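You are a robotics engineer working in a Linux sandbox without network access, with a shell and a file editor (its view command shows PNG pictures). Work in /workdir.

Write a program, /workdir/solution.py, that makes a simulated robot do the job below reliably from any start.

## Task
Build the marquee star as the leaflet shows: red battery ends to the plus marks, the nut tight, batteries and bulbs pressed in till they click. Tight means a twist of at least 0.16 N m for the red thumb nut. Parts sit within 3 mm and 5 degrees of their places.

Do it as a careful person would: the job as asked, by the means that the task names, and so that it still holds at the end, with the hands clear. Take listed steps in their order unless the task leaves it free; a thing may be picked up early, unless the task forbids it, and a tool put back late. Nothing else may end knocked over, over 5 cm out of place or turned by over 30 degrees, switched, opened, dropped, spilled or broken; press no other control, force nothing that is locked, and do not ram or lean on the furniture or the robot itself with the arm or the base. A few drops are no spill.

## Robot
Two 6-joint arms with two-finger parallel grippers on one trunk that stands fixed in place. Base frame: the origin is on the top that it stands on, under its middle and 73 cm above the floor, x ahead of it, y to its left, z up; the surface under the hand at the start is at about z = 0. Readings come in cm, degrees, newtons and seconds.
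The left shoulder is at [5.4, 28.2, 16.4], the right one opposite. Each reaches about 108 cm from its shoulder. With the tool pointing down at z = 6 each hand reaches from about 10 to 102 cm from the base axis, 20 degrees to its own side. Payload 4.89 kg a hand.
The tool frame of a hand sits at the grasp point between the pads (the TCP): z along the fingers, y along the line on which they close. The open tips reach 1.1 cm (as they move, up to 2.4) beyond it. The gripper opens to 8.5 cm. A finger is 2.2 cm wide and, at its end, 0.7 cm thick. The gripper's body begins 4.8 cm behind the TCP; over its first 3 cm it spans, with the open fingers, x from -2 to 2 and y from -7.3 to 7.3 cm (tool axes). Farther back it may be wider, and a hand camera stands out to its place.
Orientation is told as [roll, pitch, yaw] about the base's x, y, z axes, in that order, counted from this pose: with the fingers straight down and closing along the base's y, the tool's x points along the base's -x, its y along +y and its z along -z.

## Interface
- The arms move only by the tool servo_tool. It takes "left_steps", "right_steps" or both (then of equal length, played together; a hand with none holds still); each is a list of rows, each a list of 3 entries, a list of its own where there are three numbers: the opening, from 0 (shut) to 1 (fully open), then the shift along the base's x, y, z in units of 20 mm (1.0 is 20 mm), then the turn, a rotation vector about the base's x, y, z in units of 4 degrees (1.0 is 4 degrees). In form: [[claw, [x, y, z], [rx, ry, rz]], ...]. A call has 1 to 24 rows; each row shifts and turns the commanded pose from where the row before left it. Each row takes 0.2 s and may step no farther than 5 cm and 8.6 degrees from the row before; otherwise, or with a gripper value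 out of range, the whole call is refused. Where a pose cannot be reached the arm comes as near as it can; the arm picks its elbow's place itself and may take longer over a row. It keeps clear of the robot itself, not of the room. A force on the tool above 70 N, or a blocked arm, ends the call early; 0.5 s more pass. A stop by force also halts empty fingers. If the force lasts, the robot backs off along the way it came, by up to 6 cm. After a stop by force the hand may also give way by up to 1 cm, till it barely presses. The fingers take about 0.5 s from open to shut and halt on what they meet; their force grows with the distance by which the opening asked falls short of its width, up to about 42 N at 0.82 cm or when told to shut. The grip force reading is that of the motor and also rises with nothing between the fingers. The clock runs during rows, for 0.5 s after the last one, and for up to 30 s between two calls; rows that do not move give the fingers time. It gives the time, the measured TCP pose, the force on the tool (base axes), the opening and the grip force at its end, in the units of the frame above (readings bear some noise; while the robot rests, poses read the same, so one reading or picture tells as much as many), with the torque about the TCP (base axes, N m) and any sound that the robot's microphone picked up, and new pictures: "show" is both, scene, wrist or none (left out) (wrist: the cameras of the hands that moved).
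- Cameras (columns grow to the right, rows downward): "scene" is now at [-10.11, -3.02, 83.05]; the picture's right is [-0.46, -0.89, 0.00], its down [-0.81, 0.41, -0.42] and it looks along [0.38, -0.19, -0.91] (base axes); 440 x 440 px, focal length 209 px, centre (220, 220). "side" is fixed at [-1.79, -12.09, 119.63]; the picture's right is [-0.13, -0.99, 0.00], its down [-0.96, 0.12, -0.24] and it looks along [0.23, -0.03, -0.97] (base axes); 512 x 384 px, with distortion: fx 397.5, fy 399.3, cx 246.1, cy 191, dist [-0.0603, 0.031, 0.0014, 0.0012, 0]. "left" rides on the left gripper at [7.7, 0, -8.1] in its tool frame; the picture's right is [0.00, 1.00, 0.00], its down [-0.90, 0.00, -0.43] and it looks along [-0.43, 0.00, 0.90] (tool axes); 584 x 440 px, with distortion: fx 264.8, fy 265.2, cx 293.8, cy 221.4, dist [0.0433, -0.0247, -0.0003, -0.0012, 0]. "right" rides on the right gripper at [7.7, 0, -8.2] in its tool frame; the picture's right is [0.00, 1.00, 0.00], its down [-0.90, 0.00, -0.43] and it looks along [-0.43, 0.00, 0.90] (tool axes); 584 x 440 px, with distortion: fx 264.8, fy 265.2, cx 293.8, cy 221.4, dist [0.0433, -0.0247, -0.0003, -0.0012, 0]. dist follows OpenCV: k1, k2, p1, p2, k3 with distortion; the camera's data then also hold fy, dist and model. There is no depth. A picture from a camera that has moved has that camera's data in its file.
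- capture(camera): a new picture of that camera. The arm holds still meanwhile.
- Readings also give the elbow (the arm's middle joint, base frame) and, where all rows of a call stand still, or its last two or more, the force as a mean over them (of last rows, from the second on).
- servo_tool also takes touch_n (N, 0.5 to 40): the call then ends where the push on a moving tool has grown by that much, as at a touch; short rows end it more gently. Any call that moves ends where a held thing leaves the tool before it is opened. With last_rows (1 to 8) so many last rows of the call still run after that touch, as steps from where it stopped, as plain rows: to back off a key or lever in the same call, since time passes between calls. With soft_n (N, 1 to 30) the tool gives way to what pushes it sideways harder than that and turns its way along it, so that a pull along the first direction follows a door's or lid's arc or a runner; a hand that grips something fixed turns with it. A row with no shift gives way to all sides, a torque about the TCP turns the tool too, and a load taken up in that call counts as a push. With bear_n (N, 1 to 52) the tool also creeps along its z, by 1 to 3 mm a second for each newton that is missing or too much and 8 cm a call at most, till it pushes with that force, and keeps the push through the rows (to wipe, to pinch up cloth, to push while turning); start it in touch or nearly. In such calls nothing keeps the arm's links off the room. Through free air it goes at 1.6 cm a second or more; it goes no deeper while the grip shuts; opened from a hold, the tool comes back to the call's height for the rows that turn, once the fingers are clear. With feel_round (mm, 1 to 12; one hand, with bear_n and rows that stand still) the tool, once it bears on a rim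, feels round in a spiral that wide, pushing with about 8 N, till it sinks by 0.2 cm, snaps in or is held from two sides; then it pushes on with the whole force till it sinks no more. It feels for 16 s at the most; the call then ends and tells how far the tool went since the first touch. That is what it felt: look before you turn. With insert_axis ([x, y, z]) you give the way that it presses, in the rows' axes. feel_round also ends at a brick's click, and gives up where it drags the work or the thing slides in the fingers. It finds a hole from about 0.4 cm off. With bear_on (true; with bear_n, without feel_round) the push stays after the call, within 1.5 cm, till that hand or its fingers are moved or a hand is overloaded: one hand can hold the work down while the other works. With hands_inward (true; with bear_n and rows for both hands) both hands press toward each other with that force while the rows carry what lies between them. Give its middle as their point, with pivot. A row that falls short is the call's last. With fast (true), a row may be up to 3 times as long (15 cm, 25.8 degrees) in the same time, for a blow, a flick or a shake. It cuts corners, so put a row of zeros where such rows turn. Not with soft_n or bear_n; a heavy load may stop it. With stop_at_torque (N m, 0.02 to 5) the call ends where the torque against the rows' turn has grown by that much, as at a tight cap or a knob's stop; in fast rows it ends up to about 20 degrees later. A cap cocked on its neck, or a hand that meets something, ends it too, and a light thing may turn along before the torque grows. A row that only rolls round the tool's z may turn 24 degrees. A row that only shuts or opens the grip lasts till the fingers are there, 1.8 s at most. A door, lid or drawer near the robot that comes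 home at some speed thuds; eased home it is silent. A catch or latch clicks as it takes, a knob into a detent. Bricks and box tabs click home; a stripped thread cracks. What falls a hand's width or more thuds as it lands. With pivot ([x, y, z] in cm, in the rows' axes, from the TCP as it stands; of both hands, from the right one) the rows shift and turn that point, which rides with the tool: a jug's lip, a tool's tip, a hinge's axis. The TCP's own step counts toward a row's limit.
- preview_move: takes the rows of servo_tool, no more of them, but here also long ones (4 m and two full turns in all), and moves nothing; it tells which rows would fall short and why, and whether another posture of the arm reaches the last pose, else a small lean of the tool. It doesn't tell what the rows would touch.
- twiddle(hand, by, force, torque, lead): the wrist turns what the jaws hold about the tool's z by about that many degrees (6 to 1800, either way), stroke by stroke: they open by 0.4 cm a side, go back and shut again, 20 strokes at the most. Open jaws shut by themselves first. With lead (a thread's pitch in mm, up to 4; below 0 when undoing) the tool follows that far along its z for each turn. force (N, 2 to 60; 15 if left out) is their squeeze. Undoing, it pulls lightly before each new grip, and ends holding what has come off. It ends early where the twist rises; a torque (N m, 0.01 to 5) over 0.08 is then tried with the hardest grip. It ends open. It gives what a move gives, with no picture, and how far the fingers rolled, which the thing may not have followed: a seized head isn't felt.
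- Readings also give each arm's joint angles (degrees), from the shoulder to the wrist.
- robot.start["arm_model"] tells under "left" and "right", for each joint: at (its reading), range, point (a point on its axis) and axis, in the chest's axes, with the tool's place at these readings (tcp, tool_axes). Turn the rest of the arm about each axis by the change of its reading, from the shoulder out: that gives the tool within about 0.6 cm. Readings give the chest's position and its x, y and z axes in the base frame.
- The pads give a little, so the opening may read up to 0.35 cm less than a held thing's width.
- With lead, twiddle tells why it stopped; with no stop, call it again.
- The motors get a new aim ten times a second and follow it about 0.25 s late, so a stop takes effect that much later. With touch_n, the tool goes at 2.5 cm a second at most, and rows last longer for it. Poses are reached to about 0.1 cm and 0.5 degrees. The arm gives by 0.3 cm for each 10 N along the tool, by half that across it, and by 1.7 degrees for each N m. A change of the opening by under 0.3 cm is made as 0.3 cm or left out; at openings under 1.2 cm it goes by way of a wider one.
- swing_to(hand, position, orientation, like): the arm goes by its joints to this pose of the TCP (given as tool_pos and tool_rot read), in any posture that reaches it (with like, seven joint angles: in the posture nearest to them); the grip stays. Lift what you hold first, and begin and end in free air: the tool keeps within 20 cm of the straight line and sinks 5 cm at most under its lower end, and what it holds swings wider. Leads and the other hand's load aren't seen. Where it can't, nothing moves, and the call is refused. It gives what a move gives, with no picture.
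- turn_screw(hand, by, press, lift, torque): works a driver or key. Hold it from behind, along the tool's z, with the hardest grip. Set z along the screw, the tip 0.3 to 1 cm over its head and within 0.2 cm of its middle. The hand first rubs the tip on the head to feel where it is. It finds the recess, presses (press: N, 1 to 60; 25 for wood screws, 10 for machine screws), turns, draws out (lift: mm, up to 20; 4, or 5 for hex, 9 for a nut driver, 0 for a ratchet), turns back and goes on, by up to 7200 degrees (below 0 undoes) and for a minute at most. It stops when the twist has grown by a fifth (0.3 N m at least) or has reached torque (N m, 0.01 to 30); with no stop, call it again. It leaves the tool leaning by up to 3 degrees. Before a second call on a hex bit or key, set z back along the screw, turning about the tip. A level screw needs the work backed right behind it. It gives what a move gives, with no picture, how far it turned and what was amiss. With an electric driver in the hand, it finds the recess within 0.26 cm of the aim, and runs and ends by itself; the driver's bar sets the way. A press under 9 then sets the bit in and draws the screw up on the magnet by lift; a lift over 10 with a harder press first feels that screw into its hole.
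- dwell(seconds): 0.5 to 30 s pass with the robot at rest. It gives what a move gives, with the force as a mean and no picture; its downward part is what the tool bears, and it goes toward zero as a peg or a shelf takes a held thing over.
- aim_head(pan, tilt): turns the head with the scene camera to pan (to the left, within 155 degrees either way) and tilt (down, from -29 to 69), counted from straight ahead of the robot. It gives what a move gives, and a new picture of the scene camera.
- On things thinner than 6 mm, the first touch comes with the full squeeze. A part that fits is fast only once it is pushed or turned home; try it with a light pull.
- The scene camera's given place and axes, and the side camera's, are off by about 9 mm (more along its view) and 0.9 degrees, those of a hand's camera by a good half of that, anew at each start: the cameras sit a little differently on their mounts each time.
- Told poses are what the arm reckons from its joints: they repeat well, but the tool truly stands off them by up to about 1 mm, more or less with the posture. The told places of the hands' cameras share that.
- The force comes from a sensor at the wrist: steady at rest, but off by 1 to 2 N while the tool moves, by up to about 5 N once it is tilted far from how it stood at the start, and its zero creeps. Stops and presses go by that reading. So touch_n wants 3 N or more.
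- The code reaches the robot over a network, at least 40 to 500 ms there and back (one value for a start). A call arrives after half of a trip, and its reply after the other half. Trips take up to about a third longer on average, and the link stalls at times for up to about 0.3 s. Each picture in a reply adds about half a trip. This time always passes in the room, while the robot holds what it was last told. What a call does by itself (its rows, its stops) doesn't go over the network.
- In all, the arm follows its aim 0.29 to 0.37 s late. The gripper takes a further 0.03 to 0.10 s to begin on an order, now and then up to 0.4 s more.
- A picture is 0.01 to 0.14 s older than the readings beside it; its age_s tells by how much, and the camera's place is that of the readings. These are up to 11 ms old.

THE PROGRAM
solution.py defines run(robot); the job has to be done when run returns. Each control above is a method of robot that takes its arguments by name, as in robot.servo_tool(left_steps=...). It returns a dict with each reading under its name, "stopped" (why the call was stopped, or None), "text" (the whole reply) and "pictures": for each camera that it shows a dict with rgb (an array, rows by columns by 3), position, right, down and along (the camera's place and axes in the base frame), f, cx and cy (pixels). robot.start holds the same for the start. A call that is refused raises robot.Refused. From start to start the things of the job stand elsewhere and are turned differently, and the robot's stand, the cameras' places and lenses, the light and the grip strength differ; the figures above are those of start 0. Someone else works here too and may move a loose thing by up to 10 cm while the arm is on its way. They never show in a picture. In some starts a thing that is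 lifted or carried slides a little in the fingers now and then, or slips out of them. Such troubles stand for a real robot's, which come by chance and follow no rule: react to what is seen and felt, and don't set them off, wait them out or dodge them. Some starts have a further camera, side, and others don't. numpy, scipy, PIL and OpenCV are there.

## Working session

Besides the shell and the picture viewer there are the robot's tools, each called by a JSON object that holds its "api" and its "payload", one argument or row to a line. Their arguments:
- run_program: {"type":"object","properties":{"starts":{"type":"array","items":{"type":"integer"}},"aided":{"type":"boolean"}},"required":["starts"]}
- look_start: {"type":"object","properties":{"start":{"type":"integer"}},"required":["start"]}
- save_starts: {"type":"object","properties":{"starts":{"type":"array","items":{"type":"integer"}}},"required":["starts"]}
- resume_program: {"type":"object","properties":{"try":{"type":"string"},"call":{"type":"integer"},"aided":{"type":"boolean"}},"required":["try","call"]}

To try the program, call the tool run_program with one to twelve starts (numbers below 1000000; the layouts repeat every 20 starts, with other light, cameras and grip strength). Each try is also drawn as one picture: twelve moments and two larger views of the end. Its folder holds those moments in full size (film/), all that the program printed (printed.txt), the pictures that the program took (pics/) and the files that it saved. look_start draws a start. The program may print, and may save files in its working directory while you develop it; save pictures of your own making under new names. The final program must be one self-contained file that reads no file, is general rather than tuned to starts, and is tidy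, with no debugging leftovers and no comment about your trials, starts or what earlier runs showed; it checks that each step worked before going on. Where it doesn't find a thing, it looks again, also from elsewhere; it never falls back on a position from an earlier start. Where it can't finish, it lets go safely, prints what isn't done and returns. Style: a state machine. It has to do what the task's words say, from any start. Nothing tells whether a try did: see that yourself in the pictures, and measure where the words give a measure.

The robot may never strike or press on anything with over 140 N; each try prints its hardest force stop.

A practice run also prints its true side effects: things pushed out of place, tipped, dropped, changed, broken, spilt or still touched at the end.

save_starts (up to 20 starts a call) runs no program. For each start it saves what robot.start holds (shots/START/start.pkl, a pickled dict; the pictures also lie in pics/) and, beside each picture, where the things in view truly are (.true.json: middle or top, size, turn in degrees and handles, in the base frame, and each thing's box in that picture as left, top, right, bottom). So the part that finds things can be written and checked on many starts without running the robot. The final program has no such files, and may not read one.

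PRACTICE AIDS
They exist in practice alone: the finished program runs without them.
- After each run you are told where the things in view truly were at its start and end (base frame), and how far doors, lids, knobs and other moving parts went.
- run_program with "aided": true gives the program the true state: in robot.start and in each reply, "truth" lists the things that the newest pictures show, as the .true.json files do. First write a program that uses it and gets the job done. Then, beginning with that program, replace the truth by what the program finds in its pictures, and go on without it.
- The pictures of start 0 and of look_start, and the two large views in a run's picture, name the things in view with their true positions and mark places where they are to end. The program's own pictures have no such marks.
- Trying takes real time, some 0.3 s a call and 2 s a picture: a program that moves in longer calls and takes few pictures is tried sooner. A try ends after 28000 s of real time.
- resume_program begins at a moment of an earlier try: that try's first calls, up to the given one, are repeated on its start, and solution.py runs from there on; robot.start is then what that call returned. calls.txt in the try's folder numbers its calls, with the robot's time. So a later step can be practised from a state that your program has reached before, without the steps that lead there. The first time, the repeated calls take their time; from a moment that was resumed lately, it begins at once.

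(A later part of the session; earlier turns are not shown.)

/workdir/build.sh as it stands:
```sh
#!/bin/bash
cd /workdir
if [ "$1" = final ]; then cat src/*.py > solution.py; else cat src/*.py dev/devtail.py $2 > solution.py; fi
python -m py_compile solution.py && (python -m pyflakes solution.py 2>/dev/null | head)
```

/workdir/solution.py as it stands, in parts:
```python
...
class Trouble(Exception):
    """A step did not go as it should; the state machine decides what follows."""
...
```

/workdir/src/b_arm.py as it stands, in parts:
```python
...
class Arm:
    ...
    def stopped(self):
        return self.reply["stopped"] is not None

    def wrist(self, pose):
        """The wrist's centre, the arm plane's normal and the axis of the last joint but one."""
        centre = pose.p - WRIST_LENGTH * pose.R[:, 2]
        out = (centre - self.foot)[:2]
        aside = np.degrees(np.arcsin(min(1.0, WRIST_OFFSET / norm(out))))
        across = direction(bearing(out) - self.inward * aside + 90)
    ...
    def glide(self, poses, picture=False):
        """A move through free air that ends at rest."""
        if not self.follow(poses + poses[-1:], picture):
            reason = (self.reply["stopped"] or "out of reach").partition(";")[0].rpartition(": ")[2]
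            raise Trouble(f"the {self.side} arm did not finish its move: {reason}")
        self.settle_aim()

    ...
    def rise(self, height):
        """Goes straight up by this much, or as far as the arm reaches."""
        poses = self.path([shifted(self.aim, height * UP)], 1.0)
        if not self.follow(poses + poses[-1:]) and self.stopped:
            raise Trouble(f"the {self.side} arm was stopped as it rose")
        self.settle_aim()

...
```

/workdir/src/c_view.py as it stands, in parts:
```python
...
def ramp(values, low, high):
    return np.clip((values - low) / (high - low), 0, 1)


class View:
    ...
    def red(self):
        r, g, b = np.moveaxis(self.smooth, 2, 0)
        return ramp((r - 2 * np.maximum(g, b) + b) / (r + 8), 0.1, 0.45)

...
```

```bash
cd /workdir && cat src/g_worker.py src/i_job.py
```

```text
# ---------------------------------------------------------------- an arm at the bench

def at_height(pose, least):
    return Pose(np.r_[pose.p[:2], max(pose.p[2], least)], pose.R)


class Worker:
    """Moves an arm about the bench without touching anything, and looks, takes and lays down."""

    def __init__(self, arm, bench):
        self.arm, self.bench, self.held, self.held_width = arm, bench, None, 0.0
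        self.hub = vec(38, -12 * arm.inward, 30)
        self.bad_grasps = []

    def room(self, poses, opening=None, skip=None):
        return self.bench.clearance(self.arm, poses, self.arm.opening if opening is None else opening, skip)

    def awkwardness(self, pose):
        twist = abs(self.arm.twist(pose))
        return np.inf if twist > TWIST_LIMIT else 0.1 * (twist / 180) ** 2

    def route(self, stops):
        """A clear path to the first stop, from which the arm also reaches the others; else None."""
        arm, goal = self.arm, stops[0]
        hub = Pose(self.hub, attitude(lean_and_yaw(goal.R)[1]))
        near = alike(at_height(goal, 99), at_height(arm.aim, 99), 10, 15)
        lowest = min(max(goal.p[2], arm.aim.p[2]), 13) if near else 13
        for detour, heights in (([], (lowest, 14, 19, 26)), ([hub], (11.5, 19, 34))):
            for height in heights:
                up, over = at_height(arm.aim, height), at_height(goal, height)
                crossing = arm.path(detour + [over], 2.0, up)
                if self.bench.clearance(arm, crossing, max(arm.opening, self.held_width), held=self.held).min() > 0.8:
                    path = arm.path([up, up] + detour + [over, over, goal], 2.5 if self.held_width else 4.0)
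                    if arm.can_follow(path + arm.path(stops[1:], start=goal)):
                        return path
                    break
        return None

    def go_to_first(self, options, tries=30, picture=False):
        """Goes to the first of the options (stops, thing) that is in reach and returns its thing, else None."""
        failed = []
        for stops, thing in options:
            if any(alike(stops[0], pose, 1.5, 12) for pose in failed):
                continue
            path = self.route(stops)
            if path:
                self.arm.glide(path, picture)
                return thing
            failed.append(stops[0])
            if len(failed) >= tries:
                break
        return None

    def look(self, place, distance, yaw, offsets=(0.0,), pitch=12):
        """Views of a place from about this yaw, one for each sideways offset; none if it is out of reach."""
        options = []
        for turn in (0, -30, 30, -60, 60, -90, 90, -135, 135, 180):
            pose = looking_at(place, distance, yaw + turn, pitch)
            stops = [shifted(pose, offset * pose.R[:, 1]) for offset in offsets]
            if max(map(self.awkwardness, stops)) < 1 and self.room(stops).min() > 1.0:
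                options.append((stops, stops))
        stops = self.go_to_first(options, 5, picture=True)
        views = [self.arm.view()] if stops else []
        for stop in (stops or [])[1:]:
            self.arm.move(stop, picture=True)
            views.append(self.arm.view())
        return views

    def look_closely(self, place, yaw):
        self.arm.opening = min(self.arm.opening, 4.0)
        views = self.look(place, 19, yaw, (4.5, -4.5)) or self.look(place, 26, yaw, (5.5, -5.5), 0)
        if not views:
            raise OutOfReach("the camera cannot get over the place")
        return views

    def rank(self, part, grasps, least):
        """The grasps with room enough round the fingers, the best first."""
        grasps = [grasp for grasp in grasps if self.awkwardness(grasp.pose) < 1
                  and not any(alike(grasp.pose, pose, 0.45, 9) for pose in self.bad_grasps)]
        rooms = [self.room([grasp.pose], grasp.width + 0.4, part)[0] for grasp in grasps]
        merits = [2 * min(room, 0.45) - grasp.cost - self.awkwardness(grasp.pose) for grasp, room in zip(grasps, rooms)]
        return [grasps[k] for k in np.argsort(merits)[::-1] if rooms[k] > least]

    def take(self, part, grasps):
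        """Grips the part by the first of the grasps that is in reach; returns whether one was."""
        arm = self.arm
        arm.opening = min(max(arm.opening, 3.0), 5.5)
        grasp = self.go_to_first([([shifted(g.pose, 5 * UP), g.pose], g) for g in grasps])
        if grasp is None:
            return False
        spares = (1.4, 1.0, 0.7, 0.55, 0.4)
        arm.opening = grasp.width + next((spare for spare in spares
                                          if self.room([grasp.pose], grasp.width + spare, part)[0] > 0.28), spares[-1])
        self.bad_grasps.append(grasp.pose)
        arm.move(shifted(grasp.pose, 3.2 * UP))
        if arm.feel(grasp.pose) and arm.pose.p[2] > grasp.pose.p[2] + 0.25:
            raise Trouble(f"the fingers met something above the {part.kind}")
        self.bench.loose = [other for other in self.bench.loose if other is not part]
        arm.grip(0.0)
        if abs(arm.width + 0.1 - grasp.width) > 0.35:
            raise Trouble(f"the fingers did not close on the {part.kind} as expected")
        self.bad_grasps.clear()
        self.held, self.held_width = part.in_hand(grasp.pose), grasp.width
        self.held.centre[1] *= grasp.width != WIDTHS[part.kind]
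        return True

    def hold_board(self):
        """Presses the board down with the shut fingers, at a clear spot between the star and the keeper's peg."""
        arm, tray = self.arm, self.bench.tray
        arm.opening = 0.0
        poses = [Pose(tray.to_base(vec(x, y, BOARD_TOP + tip_reach(0))), attitude(0))
                 for y, x in product(range(16, -3, -3), (-8, -11, -5))]
        poses = [pose for pose in poses if self.room([shifted(pose, 0.4 * UP)])[0] > 1.0]
        for _ in range(3):
            pose = self.go_to_first([([shifted(pose, 4 * UP), pose], pose) for pose in poses], 8)
            if pose is None:
                break
            if arm.feel(shifted(pose, -0.7 * UP)) and arm.pose.p[2] < pose.p[2] + 0.3:
                arm.follow([arm.aim] * 4, bear_n=35, bear_on=True)
                return
            arm.rise(4.0)
            poses = [other for other in poses if norm(other.p - pose.p) > 5]
        print("the board could not be held down")

    @property
    def holding(self):
        return self.held_width > 0 and self.arm.width > 0.4 * self.held_width

    def check_hold(self):
        if not self.holding:
            raise Trouble("the part slipped out of the fingers")

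    def look_in_hand(self, view):
        """Measures anew how the part sits in the fingers."""
        self.check_hold()
        expected, closing = self.held.carried(view.tool), view.tool.R[:, 1]
        sight = unit(expected.centre - view.eye)

        def unlikely(kind, centres, axes):
            shift = centres - expected.centre
            return ((shift @ closing) ** 2 + 0.02 * np.tanh(norm(shift) / 0.4)
                    + 0.06 * np.tanh((shift @ sight / 0.5) ** 2)
                    + 0.01 * (angle_between(axes, expected.axis) / 3) ** 2)

        turn = 0.05 if expected.kind in BULBS + ("battery",) else 0.0
        part = max((fit_part(expected, [view], shift, turn, unlikely, scoring=HELD_SCORES) for shift in (0.2, 0.6)),
                   key=lambda p: p.score - unlikely(p.kind, p.centre, p.axis))
        if part.score > 0.3:
            self.held = part.in_hand(view.tool)

    def let_go(self, spare=0.8, rise=4.0):
        self.arm.grip(self.arm.width + spare)
        self.held, self.held_width = None, 0.0
        self.arm.rise(rise)

    def clear_places(self):
        """Level places with nothing near them, the handiest first."""
        things, places = self.bench.obstacles(), []
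        for x, y in product(np.arange(24, 54, 2.0), np.arange(-4, 40, 2.0)):
            rim = circle(vec(x, y, 0), 4.6, 8)
            place = vec(x, y, self.bench.ground(rim[0]))
            if all(self.bench.ground(point) == place[2] for point in rim):
                free = (norm(things[:, :3] - place) - things[:, 3]).min()
                if free > 4.0:
                    places.append((norm(place - vec(40, 16, 0)) - 5 * min(free, 7), place))
        return [place for _, place in sorted(places, key=lambda entry: entry[0])]

    def layings(self):
        """Ways to lay the held part down at a clear place: best so that it is easy to take again, else anyhow."""
        held, width, places = self.held, self.held_width, self.clear_places()
        rise = 12 if held.kind in BULBS else 90 if held.kind in DISCS else 0
        for place, heading in product(places[:6], (-40, 10, -90, 60)):
            laid = Part(held.kind, place, direction(heading, rise))
            laid.centre = place + (BODIES[held.kind][:, 3] - laid.balls[:, 2] + place[2]).max() * UP
            if not self.rank(laid, fitting_grasps(laid), 0.3):
                continue
            R = attitude(heading if held.kind in DISCS else heading - bearing(FINGERS_DOWN @ held.axis))
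            R = rotation(swing(R @ held.axis, laid.axis)) @ R
            poses = [Pose(laid.centre + lift * UP - R @ held.centre, R) for lift in np.arange(0, 1.5, 0.1)]
            pose = next((pose for pose in poses if self.room([pose], width + 0.8)[0] > 0.25), None)
            if pose and self.awkwardness(pose) < 1:
                yield [shifted(pose, 6.5 * UP), pose], (pose, laid)
        for place in places[::4]:
            pose = Pose(place + (tip_reach(width) + 0.1) * UP, attitude(0))
            yield [shifted(pose, 9 * UP), pose], (pose, held.carried(pose))

    def lay_aside(self):
        found = self.go_to_first(self.layings())
        if found is None:
            raise Trouble(f"there was no clear place for the {self.held.kind}")
        pose, laid = found
        self.check_hold()
        self.arm.feel(shifted(pose, 0.03 * UP), 3.0)
        self.let_go()
        self.bench.loose.append(laid)


# ---------------------------------------------------------------- the state machine

# Places for the hand from which to look for the tray.
VIEWPOINTS = [(42, -20, 33), (40, -32, 33), (40, -6, 33), (32, -20, 36)]
# Yaw, pitch, distance and sideways offset of the looks at the tray.
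CALIBRATION_LOOKS = {
    "left": [(-90, 25, 24, 0), (-150, 5, 21, 0), (-60, -10, 24, 7), (10, 20, 24, 0), (-30, 12, 33, -12)],
    "right": [(0, 25, 24, 0), (-70, 5, 21, 0), (40, -5, 24, 7), (100, 20, 24, 0), (0, 12, 33, -12)]}
# Places to look at for loose parts, in the tray's frame.
USUAL_PLACES = [(-12, 24), (1, 26), (14, 30), (24, 36), (14, 48), (1, 47), (-12, 45)]
STAR_PLACES = [(-12, 4), (-4, -8), (6, -6), (4, 8)]
OUTER_PLACES = [(-24, 26), (-24, 6), (-16, -16), (8, -20), (30, 18), (34, 40), (26, 58), (12, 64), (-2, 62)]
RIGHT_PLACES = [(-14, -16), (0, -14), (10, -18), (22, -30), (10, -40), (-4, -38), (-14, -34)]
MOST_TROUBLES, MOST_SHIFTS = 8, 6
OTHER = {"left": "right", "right": "left"}


class State(Enum):
    (START, NEXT_STEP, LOCATE, SEARCH, TAKE, PULL_OFF, LIFT, LAY_ASIDE, FIT, SECURE, CHECK, RECOVER, FINISH,
     END) = range(14)


class Job:
    """Each state is the method of the same name and returns the next state."""

    def __init__(self, robot):
        self.arms = {side: Arm(robot, side) for side in ("left", "right")}
        self.workers, self.active, self.bench = {}, None, None
        self.steps, self.step = leaflet(), None
        self.trouble, self.last_seen = None, None
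        self.searches = self.shifts = self.troubles = 0

    def run(self):
        state = State.START
        while state is not State.END:
            try:
                state = getattr(self, state.name.lower())()
            except Trouble as trouble:
                print(f"{self.step.name if self.step else 'start'}: {trouble}")
                self.trouble, self.troubles = trouble, self.troubles + 1
                state = State.FINISH if self.troubles > MOST_TROUBLES else State.RECOVER if self.step else State.START

    def park(self, side):
        arm = self.arms[side]
        if self.bench:
            Worker(arm, self.bench).go_to_first([([Pose(vec(38, -22 * arm.inward, 34), attitude(0))], True)])
        arm.opening = FULL_OPENING
        arm.move(at_height(arm.aim, 22), Pose(vec(38, -27 * arm.inward, 55), attitude(0)),
                 Pose(vec(38, -24 * arm.inward, 85), attitude(0, -70)))

    def unpark(self, side):
        arm = self.arms[side]
        arm.move(Pose(vec(38, -27 * arm.inward, min(arm.aim.p[2], 55)), attitude(0)),
                 Pose(vec(38, -20 * arm.inward, 32), attitude(0)))

    def use(self, side):
        """Gives the room over the bench to one arm."""
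        if self.active != side:
            self.park(OTHER[side])
            self.unpark(side)
            self.active = side
            if side in self.workers:
                self.bench.track(self.workers[side].look(self.bench.star.to_base(SOCKET_TOP * UP), 24, 0))
        if self.bench and side not in self.workers:
            self.calibrate(side, self.bench.star)

    def calibrate(self, side, tray, views=()):
        """Learns how the hand's camera sits, how it tints, and where the tray stands for this arm."""
        arm, views = self.arms[side], list(views)
        worker = Worker(arm, Bench(tray))
        for yaw, pitch, distance, offset in CALIBRATION_LOOKS[side]:
            views += worker.look(tray.to_base(2 * UP), distance, yaw, (offset,), pitch)
            arm.mount, tray, error = fit_camera(views, tray, arm.mount)
        if len(views) < 3 or error > 0.5:
            raise Trouble("the camera could not be calibrated on the tray")
        arm.gains = white_balance(views, tray)
        if side == "left":
            self.bench = Bench(face_plus_marks(views, tray))
        self.bench.star = self.bench.tray if side == "left" else tray
        self.workers[side] = Worker(arm, self.bench)

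    def survey(self, places, yaw, stray=None):
        worker = self.workers[self.active]
        worker.arm.opening = min(worker.arm.opening, 4.0)
        views = [view for x, y in places for view in worker.look(self.bench.tray.to_base(vec(x, y, 1)), 31, yaw)]
        self.bench.update(views, lambda place: True, stray)

    def assign(self, side):
        self.use(side)
        self.step.begin(self.workers[side])

    @property
    def missing(self):
        """Whether fewer parts of this step's kind are known than the steps to come need."""
        kind = self.step.kind
        return kind != "face" and (sum(part.kind == kind for part in self.bench.loose)
                                   < sum(step.kind == kind for step in self.steps))

    def start(self):
        """Looks for the tray from the next viewpoint, calibrates on it and surveys the loose parts."""
        self.use("left")
        arm, viewpoint = self.arms["left"], vec(*VIEWPOINTS[self.troubles % len(VIEWPOINTS)])
        path = arm.path([at_height(arm.aim, 30), Pose(viewpoint, attitude(0, 12))])
        if not arm.can_follow(path):
            raise Trouble("the viewpoint is out of reach")
        arm.glide(path, picture=True)
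        view = arm.view()
        tray = find_tray(view)
        if tray is None:
            raise Trouble("the tray was not seen")
        self.calibrate("left", tray, [view])
        self.survey(USUAL_PLACES, -20)
        return State.NEXT_STEP

    def next_step(self):
        if not self.steps:
            return State.FINISH
        self.step, self.last_seen = self.steps[0], None
        self.searches = self.shifts = self.troubles = 0
        self.assign(self.step.side)
        return State.LOCATE

    def locate(self):
        if self.missing and self.searches < 2:
            return State.SEARCH
        found = self.step.locate()
        if self.step.part:
            self.last_seen = self.step.part.centre
        return State.TAKE if found else State.SEARCH

    def search(self):
        """Looks for a missing part: first where it was last, then ever farther afield and from other sides."""
        self.searches += 1
        stage, kind = self.searches, self.step.kind
        if stage > 7:
            print(f"{self.step.name}: no {kind} was found")
            return State.FINISH
        self.assign("right" if stage == 5 or kind == "face" else "left")
        if kind == "face":
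            return State.LOCATE
        if stage == 1 and self.last_seen is not None:
            x, y, _ = self.bench.tray.from_base(self.last_seen)
            self.survey([(x - 6, y + 5), (x, y - 5), (x + 6, y + 5)], -20, kind)
        else:
            places = {3: OUTER_PLACES, 5: RIGHT_PLACES, 6: OUTER_PLACES}.get(stage, USUAL_PLACES + STAR_PLACES)
            self.survey(places, (-20, -20, -20, -80, 20, -80, 40)[stage - 1], kind)
        return State.LOCATE

    def take(self):
        self.searches = min(self.searches, 2 * self.missing)
        self.step.take()
        return State.PULL_OFF if self.step.on_peg else State.LIFT

    def pull_off(self):
        """The keeper sits tight on its peg, so the other hand holds the light board down meanwhile."""
        side, arm = OTHER[self.active], self.arms[self.active]
        try:
            self.unpark(side)
            Worker(self.arms[side], self.bench).hold_board()
            arm.follow(arm.path([shifted(arm.aim, 1.6 * UP)], 0.2))
        finally:
            self.arms[side].rise(5.0)
            self.park(side)
        return State.LIFT

    def lift(self):
        self.step.lift()
        return State.FIT if self.step.direct else State.LAY_ASIDE

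    def lay_aside(self):
        self.step.lay_aside()
        self.shifts += 1
        if self.shifts > MOST_SHIFTS:
            return State.FINISH
        return State.RECOVER if isinstance(self.trouble, OutOfReach) else State.LOCATE

    def fit(self):
        self.step.fit()
        return State.SECURE

    def secure(self):
        self.step.secure()
        return State.CHECK

    def check(self):
        self.step.check()
        self.steps.pop(0)
        return State.NEXT_STEP

    def recover(self):
        """Frees the hand and finds out how far the step has come."""
        step, worker = self.step, self.workers[self.active]
        if worker.holding:
            worker.arm.rise(max(11.5 - worker.arm.aim.p[2], 0.5))
            return State.LAY_ASIDE
        if worker.held_width:
            self.last_seen, self.searches = worker.arm.pose.p, 0
        worker.let_go(0.8, max(11.5 - worker.arm.aim.p[2], 0.5))
        self.assign(OTHER[self.active] if isinstance(self.trouble, OutOfReach) else self.active)
        self.trouble = None
        return State.SECURE if step.near_goal() else State.LOCATE

    def finish(self):
        """Lays down what is held, takes the hand away and tells what is not done."""
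        worker = self.workers.get(self.active)
        try:
            if worker and worker.holding:
                self.step.lay_aside()
            elif worker and worker.arm.aim.p[2] < 11:
                worker.let_go(0.8, 11.5 - worker.arm.aim.p[2])
            self.park(self.active or "left")
        except Trouble as trouble:
            print(f"while clearing the hand: {trouble}")
        print("Not done: " + ", ".join(step.name for step in self.steps) if self.steps else "The star is built.")
        return State.END


def run(robot):
    Job(robot).run()
```

```bash
cd /workdir && cat src/h_steps.py
```

```text
# ---------------------------------------------------------------- the steps of the leaflet

class Step:
    """Puts one loose part at its goal. The kinds differ in how they go in and in how they are made fast."""
    side = "left"
    entry = STUD_TOP        # the height at which the part begins to go in
    rim_depth = np.inf      # down to this depth it may catch on a rim
    proud = 0.0             # how far over its goal it rests before it is made fast
    lift_range = 0.8        # how much higher it may be let go where the fingers need the room
    spare = 0.5             # how far the fingers open to let go
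    top = 0.0               # the height of its top over its middle
    straddle = 0.0          # the opening with which the fingertips are set on its top

    def __init__(self, name, kind, centre, axis):
        self.name, self.kind, self.centre, self.axis = name, kind, vec(*centre), vec(*axis)
        self.part = self.worker = self.arm = self.bench = None
        self.direct = self.arrived = self.fast = False

    def begin(self, worker):
        self.worker, self.arm, self.bench = worker, worker.arm, worker.bench

    @property
    def goal(self):
        star = self.bench.star
        return Part(self.kind, star.to_base(self.centre), rotation(star.yaw * UP) @ self.axis)

    def good_grasps(self, part):
        grasps = self.worker.rank(part, fitting_grasps(part), 0.25)
        return grasps if self.kind in BULBS + DISCS else [g for g in grasps if self.seats(part.in_hand(g.pose))]

    def locate(self):
        """Looks closely at a part of this kind: one that lies on the star, else the easiest. Tells if it is there."""
        parts = [(part, self.good_grasps(part)) for part in self.bench.loose if part.kind == self.kind]
        if not parts:
            return False
        part, grasps = min(parts, key=lambda e: (self.bench.off_star(e[0].centre), not e[1], e[0].centre[1]))
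        self.part, middle = part, part.balls[:, :3].mean(0)
        yaw = lean_and_yaw(grasps[0].pose.R)[1] if grasps and self.kind not in DISCS else 50 * self.arm.inward
        views = self.worker.look_closely(middle, yaw)
        self.bench.loose.remove(part)
        self.bench.update(views, lambda place: norm(place - middle) < 7.5, self.kind)
        near = [other for other in self.bench.loose if other.kind == self.kind and norm(other.centre - part.centre) < 4]
        self.part = min(near, key=lambda other: norm(other.centre - part.centre), default=part)
        return bool(near)

    def take(self):
        """Grips the part: so that it can go straight to its goal, or else so that it can be shifted."""
        self.arrived = self.fast = False
        worker, part = self.worker, self.part
        self.direct = worker.take(part, self.good_grasps(part))
        if not self.direct and not worker.take(part, worker.rank(part, shifting_grasps(part), -0.2)):
            raise OutOfReach(f"the fingers cannot get at the {self.kind}")

    @property
    def on_peg(self):
        return self.kind == "keeper" and norm((self.bench.tray.from_base(self.part.centre) - KEEPER_PEG)[:2]) < 1.5

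    def lift(self):
        self.arm.rise(5.5)
        self.worker.check_hold()

    def lay_aside(self):
        self.arrived = False
        self.worker.lay_aside()

    def seats(self, held):
        """Tool poses at which to let go of the held part, the best first."""
        ranked, lifts = [], self.proud + np.arange(0, self.lift_range + 0.01, 0.1)
        homeward = unit((self.arm.foot - self.goal.centre)[:2] + 40 * EX[:2])
        for pose in seat_poses(held, self.goal):
            if self.worker.awkwardness(pose) < 1:
                rooms = self.worker.room([shifted(pose, lift * UP) for lift in lifts], WIDTHS[self.kind] + self.spare)
                k = int(np.argmax(rooms > min(0.15, rooms.max() - 0.15)))
                merit = (min(rooms[k:k + 2].max(), 0.8) + 5 * min(rooms[k], 0.15) - 2 * lifts[k]
                         - 0.4 * pose.R[:2, 2] @ homeward - self.worker.awkwardness(pose))
                if rooms[k] > -0.25 and pose.R[2, 2] < -0.55:
                    ranked.append((merit, shifted(pose, lifts[k] * UP)))
        return [pose for _, pose in sorted(ranked, key=lambda entry: -entry[0])]

    def depth(self, pose):
        """How far the held part has gone in when the tool is at this pose."""
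        carried = self.worker.held.carried(pose).balls
        return self.entry - (carried[:, 2] - carried[:, 3]).min()

    def above(self, seat):
        return shifted(seat, (self.depth(seat) + 1.3) * UP)

    def bring(self):
        """Holds the part over its goal, as it sits in the fingers now; returns the tool pose at the goal."""
        worker, seat = self.worker, None
        for _ in range(4):
            seats = self.seats(worker.held)
            if not seats:
                break
            if seat:
                seats.sort(key=lambda pose: angle_between(pose.R, seat.R).max())
                if alike(seats[0], seat, 0.7, 6):
                    return seats[0]
            seat = worker.go_to_first([([self.above(pose), pose], pose) for pose in seats], picture=True)
            if seat is None:
                raise OutOfReach(f"the arm cannot bring the {self.kind} to its place")
            view = self.arm.view()
            worker.look_in_hand(view)
            self.bench.track([view])
        raise Trouble(f"the {self.kind} cannot go in as it is held")

    def sink(self, seat):
        """Lowers the held part to the seat; where it catches on a rim, it feels round for the hole.

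        A part that is well in its hole is never pulled back, since the star would come along.
        """
        arm = self.arm
        for force in (4.0, 9.0, 9.0, 9.0):
            touched = arm.feel(Pose(np.r_[arm.aim.p[:2], seat.p[2] - 0.05], arm.aim.R), force)
            self.worker.check_hold()
            if not touched or arm.pose.p[2] < seat.p[2] + 0.25:
                return
            if self.depth(arm.pose) < self.rim_depth:
                arm.follow([arm.aim], bear_n=8, feel_round=4 if force < 5 else 7, insert_axis=[0, 0, -1])
        if self.depth(arm.pose) < 0.9:
            raise Trouble(f"the {self.kind} did not go down into its place")

    def fit(self):
        seat, clicks = self.bring(), self.arm.clicks
        self.arrived = True
        self.arm.move(self.above(seat))
        self.sink(seat)
        self.fast = self.arm.clicks > clicks
        self.worker.let_go(self.spare, 5.5)

    def secure(self):
        """Makes the part fast. One that is only laid on needs nothing."""

    def reach_down(self, poses, opening):
        """Goes to just over the first of these poses that has room and is in reach, and returns it."""
        self.arm.opening = opening
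        poses = [pose for pose in poses
                 if self.worker.awkwardness(pose) < 1 and self.worker.room([shifted(pose, 0.2 * UP)])[0] > 0.1]
        pose = self.worker.go_to_first([([shifted(pose, 2.5 * UP), pose], pose) for pose in poses])
        if pose is None:
            raise OutOfReach(f"the fingers cannot reach down to the {self.name}")
        return pose

    def touch_top(self):
        """Sets the fingertips on the part. Returns how far it stands over its goal, or None if it is not there."""
        place = self.goal.centre + (self.top + tip_reach(self.straddle)) * UP
        pose = self.reach_down([Pose(place, attitude(yaw)) for yaw in self.handy_yaws()], self.straddle)
        touched = self.arm.feel(shifted(pose, -0.75 * UP))
        return self.proud_by() if touched and self.proud_by() > -0.45 else None

    def proud_by(self):
        """How far the fingertips are over the top of a part that is home."""
        return self.arm.pose.p[2] - tip_reach(self.straddle) - self.top - self.goal.centre[2]

    def handy_yaws(self):
        return lean_and_yaw(self.arm.aim.R)[1] + vec(0, -30, 30, -60, 60, -90, 90, -135, 135, 180)

    def seen_near_goal(self, aside, height, angle):
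        """Looks at the goal. Returns the views if the part lies there within these limits, else None."""
        goal = self.goal
        views = self.worker.look_closely(goal.centre, lean_and_yaw(self.arm.aim.R)[1])
        self.bench.track(views)
        part = fit_part(goal, views, 0.4, 0.08, lambda *pose: 0)
        offset, turn = part.centre - goal.centre, wrap(bearing(part.axis) - bearing(goal.axis))
        near = norm(offset[:2]) < aside and abs(offset[2]) < height and abs(turn) < angle
        return views if near and part.score > 0.5 * LEAST_SCORE[self.kind] else None

    def in_place(self):
        return self.fast

    def near_goal(self):
        """Whether the part sits so near its goal that it only needs to be made fast."""
        return self.arrived

    def check(self):
        if not self.in_place():
            raise Trouble(f"the {self.kind} is not in its place")
        self.bench.fitted.append(self.goal)


class PressedStep(Step):
    """A part that the shut fingers press in, harder by stages. It is in place when it has clicked at its height."""
    forces, rub = (), 0.0
    failures = 0

    def secure(self):
        arm, clicks = self.arm, self.arm.clicks
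        if self.touch_top() is None:
            self.arrived = False
            raise Trouble(f"the fingers found no {self.kind} in its place")
        if not self.fast or self.proud_by() > 0.2:
            for force in self.forces:
                if self.rub and force == self.forces[2]:
                    sway = [shifted(arm.aim, k * self.rub * self.goal.axis) for k in (0, 0, 0, 1, -1, 0)]
                    arm.follow(arm.path(sway, 0.1), bear_n=6)
                arm.follow([arm.aim] * 4, bear_n=force)
                if arm.stopped or (arm.clicks > clicks and self.proud_by() < 0.2):
                    break
            self.fast = self.proud_by() < 0.2 and (arm.clicks > clicks or force == self.forces[-1])
            self.failures += not self.fast
        arm.rise(4.0)


class BatteryStep(PressedStep):
    proud, lift_range, spare, top = 0.5, 1.0, 0.45, 0.68
    forces, rub = (12, 19, 25, 31, 38), 0.25

    def sink(self, seat):
        self.arm.feel(seat, 3.0)
        self.worker.check_hold()
        if self.arm.pose.p[2] > seat.p[2] + 0.9:
            raise Trouble("the battery met something over its clips")

    def handy_yaws(self):
        return self.bench.star.yaw + vec(0, 180, 30, -30)

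    def near_goal(self):
        return self.arrived and self.failures != 2 and self.seen_near_goal(0.6, 1.5, 15)


class BulbStep(PressedStep):
    entry, rim_depth, proud, spare, top = FACE_TOP, 0.45, 0.15, 0.8, 1.1
    forces = (13, 22, 28, 34, 40, 46, 52)


class KeeperStep(Step):
    """The keeper turns freely on the stud; where it has turned, the fingers square it up."""

    def askew(self):
        """The angle by which the keeper is turned, or None if it does not lie at its goal."""
        def off_level(_, centres, axes):
            return 5 * np.abs(axes[:, 2]) + 0.5 * np.abs(centres[:, 2] - self.goal.centre[2])

        views = self.seen_near_goal(0.5, 0.7, 25)
        if not views:
            return None
        part = fit_part(self.goal, views, 0.25, 0.1, off_level, scoring={"keeper": laid_keeper_score})
        return abs(wrap(bearing(part.axis) - bearing(self.goal.axis), 180))

    def square_up(self):
        poses = [grasp_at(self.goal.centre, attitude(self.bench.star.yaw + turn), WIDTHS["keeper"], 0, 0.4, 0).pose
                 for turn in (0, 180)]
        if not self.arm.feel(self.reach_down(poses, WIDTHS["keeper"] + 1.4)):
            self.arm.grip(0.0)
        self.worker.let_go(self.spare, 5.5)

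    def secure(self):
        angle = self.askew()
        for _ in range(2):
            if angle is not None and angle > 2.0:
                self.square_up()
                angle = self.askew()
        self.arrived = angle is not None
        self.fast = self.arrived and angle < 3.5


class DiscStep(Step):
    """A disc on the stud. The fingertips, astride the stud, feel whether it is all the way down."""
    top, straddle = 0.4, 1.3

    def in_place(self):
        height = self.touch_top()
        self.arm.rise(4.0)
        self.arrived = height is not None
        return self.arrived and height < 0.3


class RosetteStep(DiscStep):
    def near_goal(self):
        return self.arrived and self.in_place()


class NutStep(DiscStep):
    proud, lift_range, top = 0.6, 0.2, 0.55
    TORQUE, PITCH = 0.3, 1.0

    def fit(self):
        seat = self.bring()
        self.arrived = True
        self.arm.move(self.above(seat))
        self.sink(shifted(seat, -0.1 * UP))
        self.turn_home()

    def turn_home(self):
        """Twiddles the nut down till its twist has risen to the torque wanted."""
        arm = self.arm
        self.worker.held, self.worker.held_width = None, 0.0
        for _ in range(3):
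            arm.send("twiddle", hand=arm.side, by=1320, force=20, torque=self.TORQUE, lead=self.PITCH)
            arm.lose_aim()
            arm.opening = arm.width
            if arm.stopped:
                break
        self.fast = arm.stopped and "rose to the torque" in arm.reply["stopped"]
        arm.rise(5.0)
        if not self.fast:
            raise Trouble("the nut did not come tight")

    def secure(self):
        if not self.fast:
            grasps = self.worker.rank(self.goal, fitting_grasps(self.goal), -3)
            pose = self.reach_down([shifted(grasp.pose, 0.2 * UP) for grasp in grasps], WIDTHS["nut"] + 1.2)
            if self.arm.feel(pose):
                raise Trouble("the fingers met something above the nut")
            self.turn_home()

    def near_goal(self):
        if self.arrived:
            self.in_place()
        return self.arrived

    def in_place(self):
        self.fast = super().in_place() and self.fast
        return self.fast


class FaceStep(Step):
    """The star face is carried level by its boss. Its pose is that of the middle of its plate's top."""
    side, spare = "right", 0.8
    RINGS = SOCKETS * (EX + EY)
    PLACES = [(-2, -32), (-2, -48), (-2, -14), (10, -38), (-14, -38), (0, 0)]    # to look at, in the tray's frame

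    def __init__(self):
        super().__init__("star face", "face", (0, 0, FACE_TOP), UP)
        self.face = self.in_hand = None

    def measure(self, views, guess, searches=(0.9, 0.4), firmness=0.3):
        """The face's pose near the guess from the coloured rings round its holes, or None."""
        def pose(q):
            return Pose(guess.p + q[:3], rotation(q[3:]) @ guess.R)

        def misfit(q):
            places = pose(q).p + self.RINGS @ pose(q).R.T
            return np.concatenate([view.project(places[k]) - pixel for view, k, pixel in rings] + [firmness * q])

        q = np.zeros(6)
        for search in searches:
            places = pose(q).p + self.RINGS @ pose(q).R.T
            rings = [(view, k, find_ring(view, view.ink, place, search))
                     for view in views for k, place in enumerate(places)]
            rings = [ring for ring in rings if ring[2] is not None]
            if len(rings) < 4 * len(views) or not rings:
                return None
            q = least_squares(misfit, q, loss="cauchy", f_scale=1.0).x
        return pose(q)

    def locate(self):
        outline = np.vstack([circle(centre, 0.72, 16) for centre in self.RINGS])
        places = [self.bench.tray.to_base(vec(x, y, 0)) for x, y in self.PLACES]
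        for place in ([self.face.p] if self.face else []) + places:
            for view, height in product(self.worker.look(place * (EX + EY), 32, 0), (1.2, 2.8, 4.4)):
                frame, _ = find_star(view, np.maximum(view.red, view.gold), height, outline)
                guess = Pose(frame.origin + height * UP, rotation(frame.yaw * UP))
                rough = self.measure([view], guess, (1.2, 0.9), 0.1)
                self.face = rough and self.measure(self.worker.look(rough.p, 24, 0, (4.5, -4.5)), rough, firmness=0.1)
                if self.face:
                    return True
        return False

    def grasps(self):
        """Tool poses round the boss: upright ones first, then leaning ones for a face that lies near the arm's foot."""
        normal = self.face.R[:, 2]
        yaws = sorted((bearing(self.face.R[:, 0]) + 72 * k for k in range(5)), key=lambda yaw: abs(wrap(yaw - 10)))
        for pitch, yaw in product((0, 13, -13, 26, -26, 39), yaws[:3]):
            yield grasp_at(self.face.p + 0.7 * normal, rotation(swing(UP, normal)) @ attitude(yaw, pitch),
                           WIDTHS["face"], -0.55 * np.sign(pitch), 0.5 - abs(pitch) / 125, 0).pose

    def take(self):
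        arm, face = self.arm, self.face
        self.direct, self.arrived, arm.opening = True, False, 4.4
        pose = self.worker.go_to_first([([shifted(pose, 5 * UP), pose], pose) for pose in self.grasps()])
        if pose is None:
            raise OutOfReach("the star face is out of reach")
        if arm.feel(pose) and arm.pose.p[2] > pose.p[2] + 0.3:
            raise Trouble("the fingers met something above the star face")
        arm.grip(0.0)
        if abs(arm.width + 0.1 - WIDTHS["face"]) > 0.35:
            raise Trouble("the fingers did not close on the boss of the star face")
        self.worker.held_width = WIDTHS["face"]
        self.in_hand = Pose((face.p - pose.p) @ pose.R, pose.R.T @ face.R)

    def lift(self):
        self.arm.rise(self.above(self.seat()).p[2] - self.arm.aim.p[2])
        self.worker.check_hold()

    def lay_aside(self):
        """Lays the face back on the board beside the tray."""
        self.arrived = False
        seat, place = self.seat(), self.bench.tray.to_base(vec(-1, -29, BOARD_TOP + 0.3))
        self.arm.rise(max(self.above(seat).p[2] - self.arm.aim.p[2], 0.5))
        self.carry(shifted(self.above(seat), (place - self.goal.centre) * (EX + EY)))
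        self.arm.feel(shifted(seat, place - self.goal.centre), 3.0)
        self.worker.let_go(self.spare, 5.5)
        self.face = Pose(place, self.face.R)

    def seat(self):
        face_yaw = bearing(self.arm.aim.R @ self.in_hand.R[:, 0])
        R = rotation((face_yaw + wrap(self.bench.star.yaw - face_yaw, 72)) * UP) @ self.in_hand.R.T
        return Pose(self.goal.centre - R @ self.in_hand.p, R)

    def depth(self, pose):
        return self.entry - (pose.p + pose.R @ self.in_hand.p)[2] + FACE_TOP - SOCKET_TOP

    def carry(self, goal):
        """Carries the face level, in a bow round the arm's own foot."""
        here = self.arm.aim
        middle = vec(max(34.0, (here.p[0] + goal.p[0]) / 2), (here.p[1] + goal.p[1]) / 2, max(here.p[2], goal.p[2]))
        self.arm.move(Pose(middle, here.R), at_height(goal, middle[2]), goal, step=2.0, picture=True)

    def bring(self):
        arm, seat = self.arm, self.seat()
        self.carry(self.above(seat))
        for _ in range(4):
            self.worker.check_hold()
            view = arm.view()
            face = self.measure([view], Pose(view.tool.p + view.tool.R @ self.in_hand.p, view.tool.R @ self.in_hand.R),
                                (1.2, 0.9, 0.4), 0.3)
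            if face is None:
                break
            self.in_hand = Pose((face.p - view.tool.p) @ view.tool.R, view.tool.R.T @ face.R)
            before, seat = seat, self.seat()
            if alike(before, seat, 0.3, 2):
                return seat
            arm.move(self.above(seat), picture=True)
        raise Trouble("the star face does not sit well in the fingers")

    def in_place(self):
        star = self.bench.star
        views = self.worker.look(self.goal.centre, 22, 0, (4.5, -4.5))
        face = self.measure(views, Pose(self.goal.centre, rotation(star.yaw * UP)), firmness=0.1)
        if face is None:
            return False
        self.face, offset = face, face.p - self.goal.centre
        return norm(offset[:2]) < 0.7 and abs(offset[2]) < 0.2 and angle_between(face.R[:, 2], UP) < 1.0

    def near_goal(self):
        return self.arrived and self.in_place()

    def check(self):
        if not self.in_place():
            raise Trouble("the star face does not lie in the tray")
        self.bench.star = Frame(np.r_[self.face.p[:2], self.bench.tray.origin[2]], bearing(self.face.R[:, 0]))
        self.bench.face_on = True


def leaflet():
    """The steps in the leaflet's order, with their goals in the star's frame. The plus marks lie toward -y."""
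    steps = [BatteryStep("first battery", "battery", (-2.03, 0.1, 2.1), -EY),
             BatteryStep("second battery", "battery", (2.03, 0.1, 2.1), -EY),
             KeeperStep("keeper", "keeper", (0, 0, 3.03), EX),
             FaceStep(),
             RosetteStep("rosette", "rosette", (0, 0, 5.55), UP),
             NutStep("thumb nut", "nut", (0, 0, 6.65), UP)]
    for kind, sockets in zip(BULBS, (SOCKETS[:5], SOCKETS[5:])):
        steps += [BulbStep(f"{kind} {n + 1}", kind, (*sockets[k, :2], FACE_TOP + 1.5), UP)
                  for n, k in enumerate((3, 4, 2, 0, 1))]
    return steps
```

```bash
cd /workdir && python - <<'E'
import re
p='src/c_view.py'; s=open(p).read()
old='''        r, g, b = np.moveaxis(self.smooth, 2, 0)
        return ramp((r - b) / (r + 4), 0.02, 0.2)'''
assert s.count(old)==1
s=s.replace(old, old.replace('r, g, b','r, _, b')); open(p,'w').write(s)
p='src/b_arm.py'; s=open(p).read()
old='''        return self.reply["stopped"] is not None

'''
new='''        return self.reply["stopped"] is not None

    @property
    def stop_reason(self):
        return (self.reply["stopped"] or "out of reach").partition(";")[0].rpartition(": ")[2]

'''
assert s.count(old)==1; s=s.replace(old,new)
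old='''            reason = (self.reply["stopped"] or "out of reach").partition(";")[0].rpartition(": ")[2]
            raise Trouble(f"the {self.side} arm did not finish its move: {reason}")'''
new='''            raise Trouble(f"the {self.side} arm did not finish its move: {self.stop_reason}")'''
assert s.count(old)==1; s=s.replace(old,new)
old='''f"the {self.side} arm was stopped as it rose")'''
new='''f"the {self.side} arm was stopped as it rose: {self.stop_reason}")'''
assert s.count(old)==1; s=s.replace(old,new)
open(p,'w').write(s)
E
./build.sh final; grep -n -i -E "open\(|truth|debug|pickle|imwrite|trial|\btry [0-9]|start [0-9]|TODO" solution.py; grep -n "print(" solution.py; awk 'length>120' solution.py | wc -l; wc -l solution.py; cp solution.py final_v1.py; md5sum solution.py
```

```text
1109:        print("the board could not be held down")
1681:                print(f"{self.step.name if self.step else 'start'}: {trouble}")
1778:            print(f"{self.step.name}: no {kind} was found")
1855:            print(f"while clearing the hand: {trouble}")
1856:        print("Not done: " + ", ".join(step.name for step in self.steps) if self.steps else "The star is built.")
0
1861 solution.py
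8c92177c97f300868debf58bdd9ff0d7  solution.py
```

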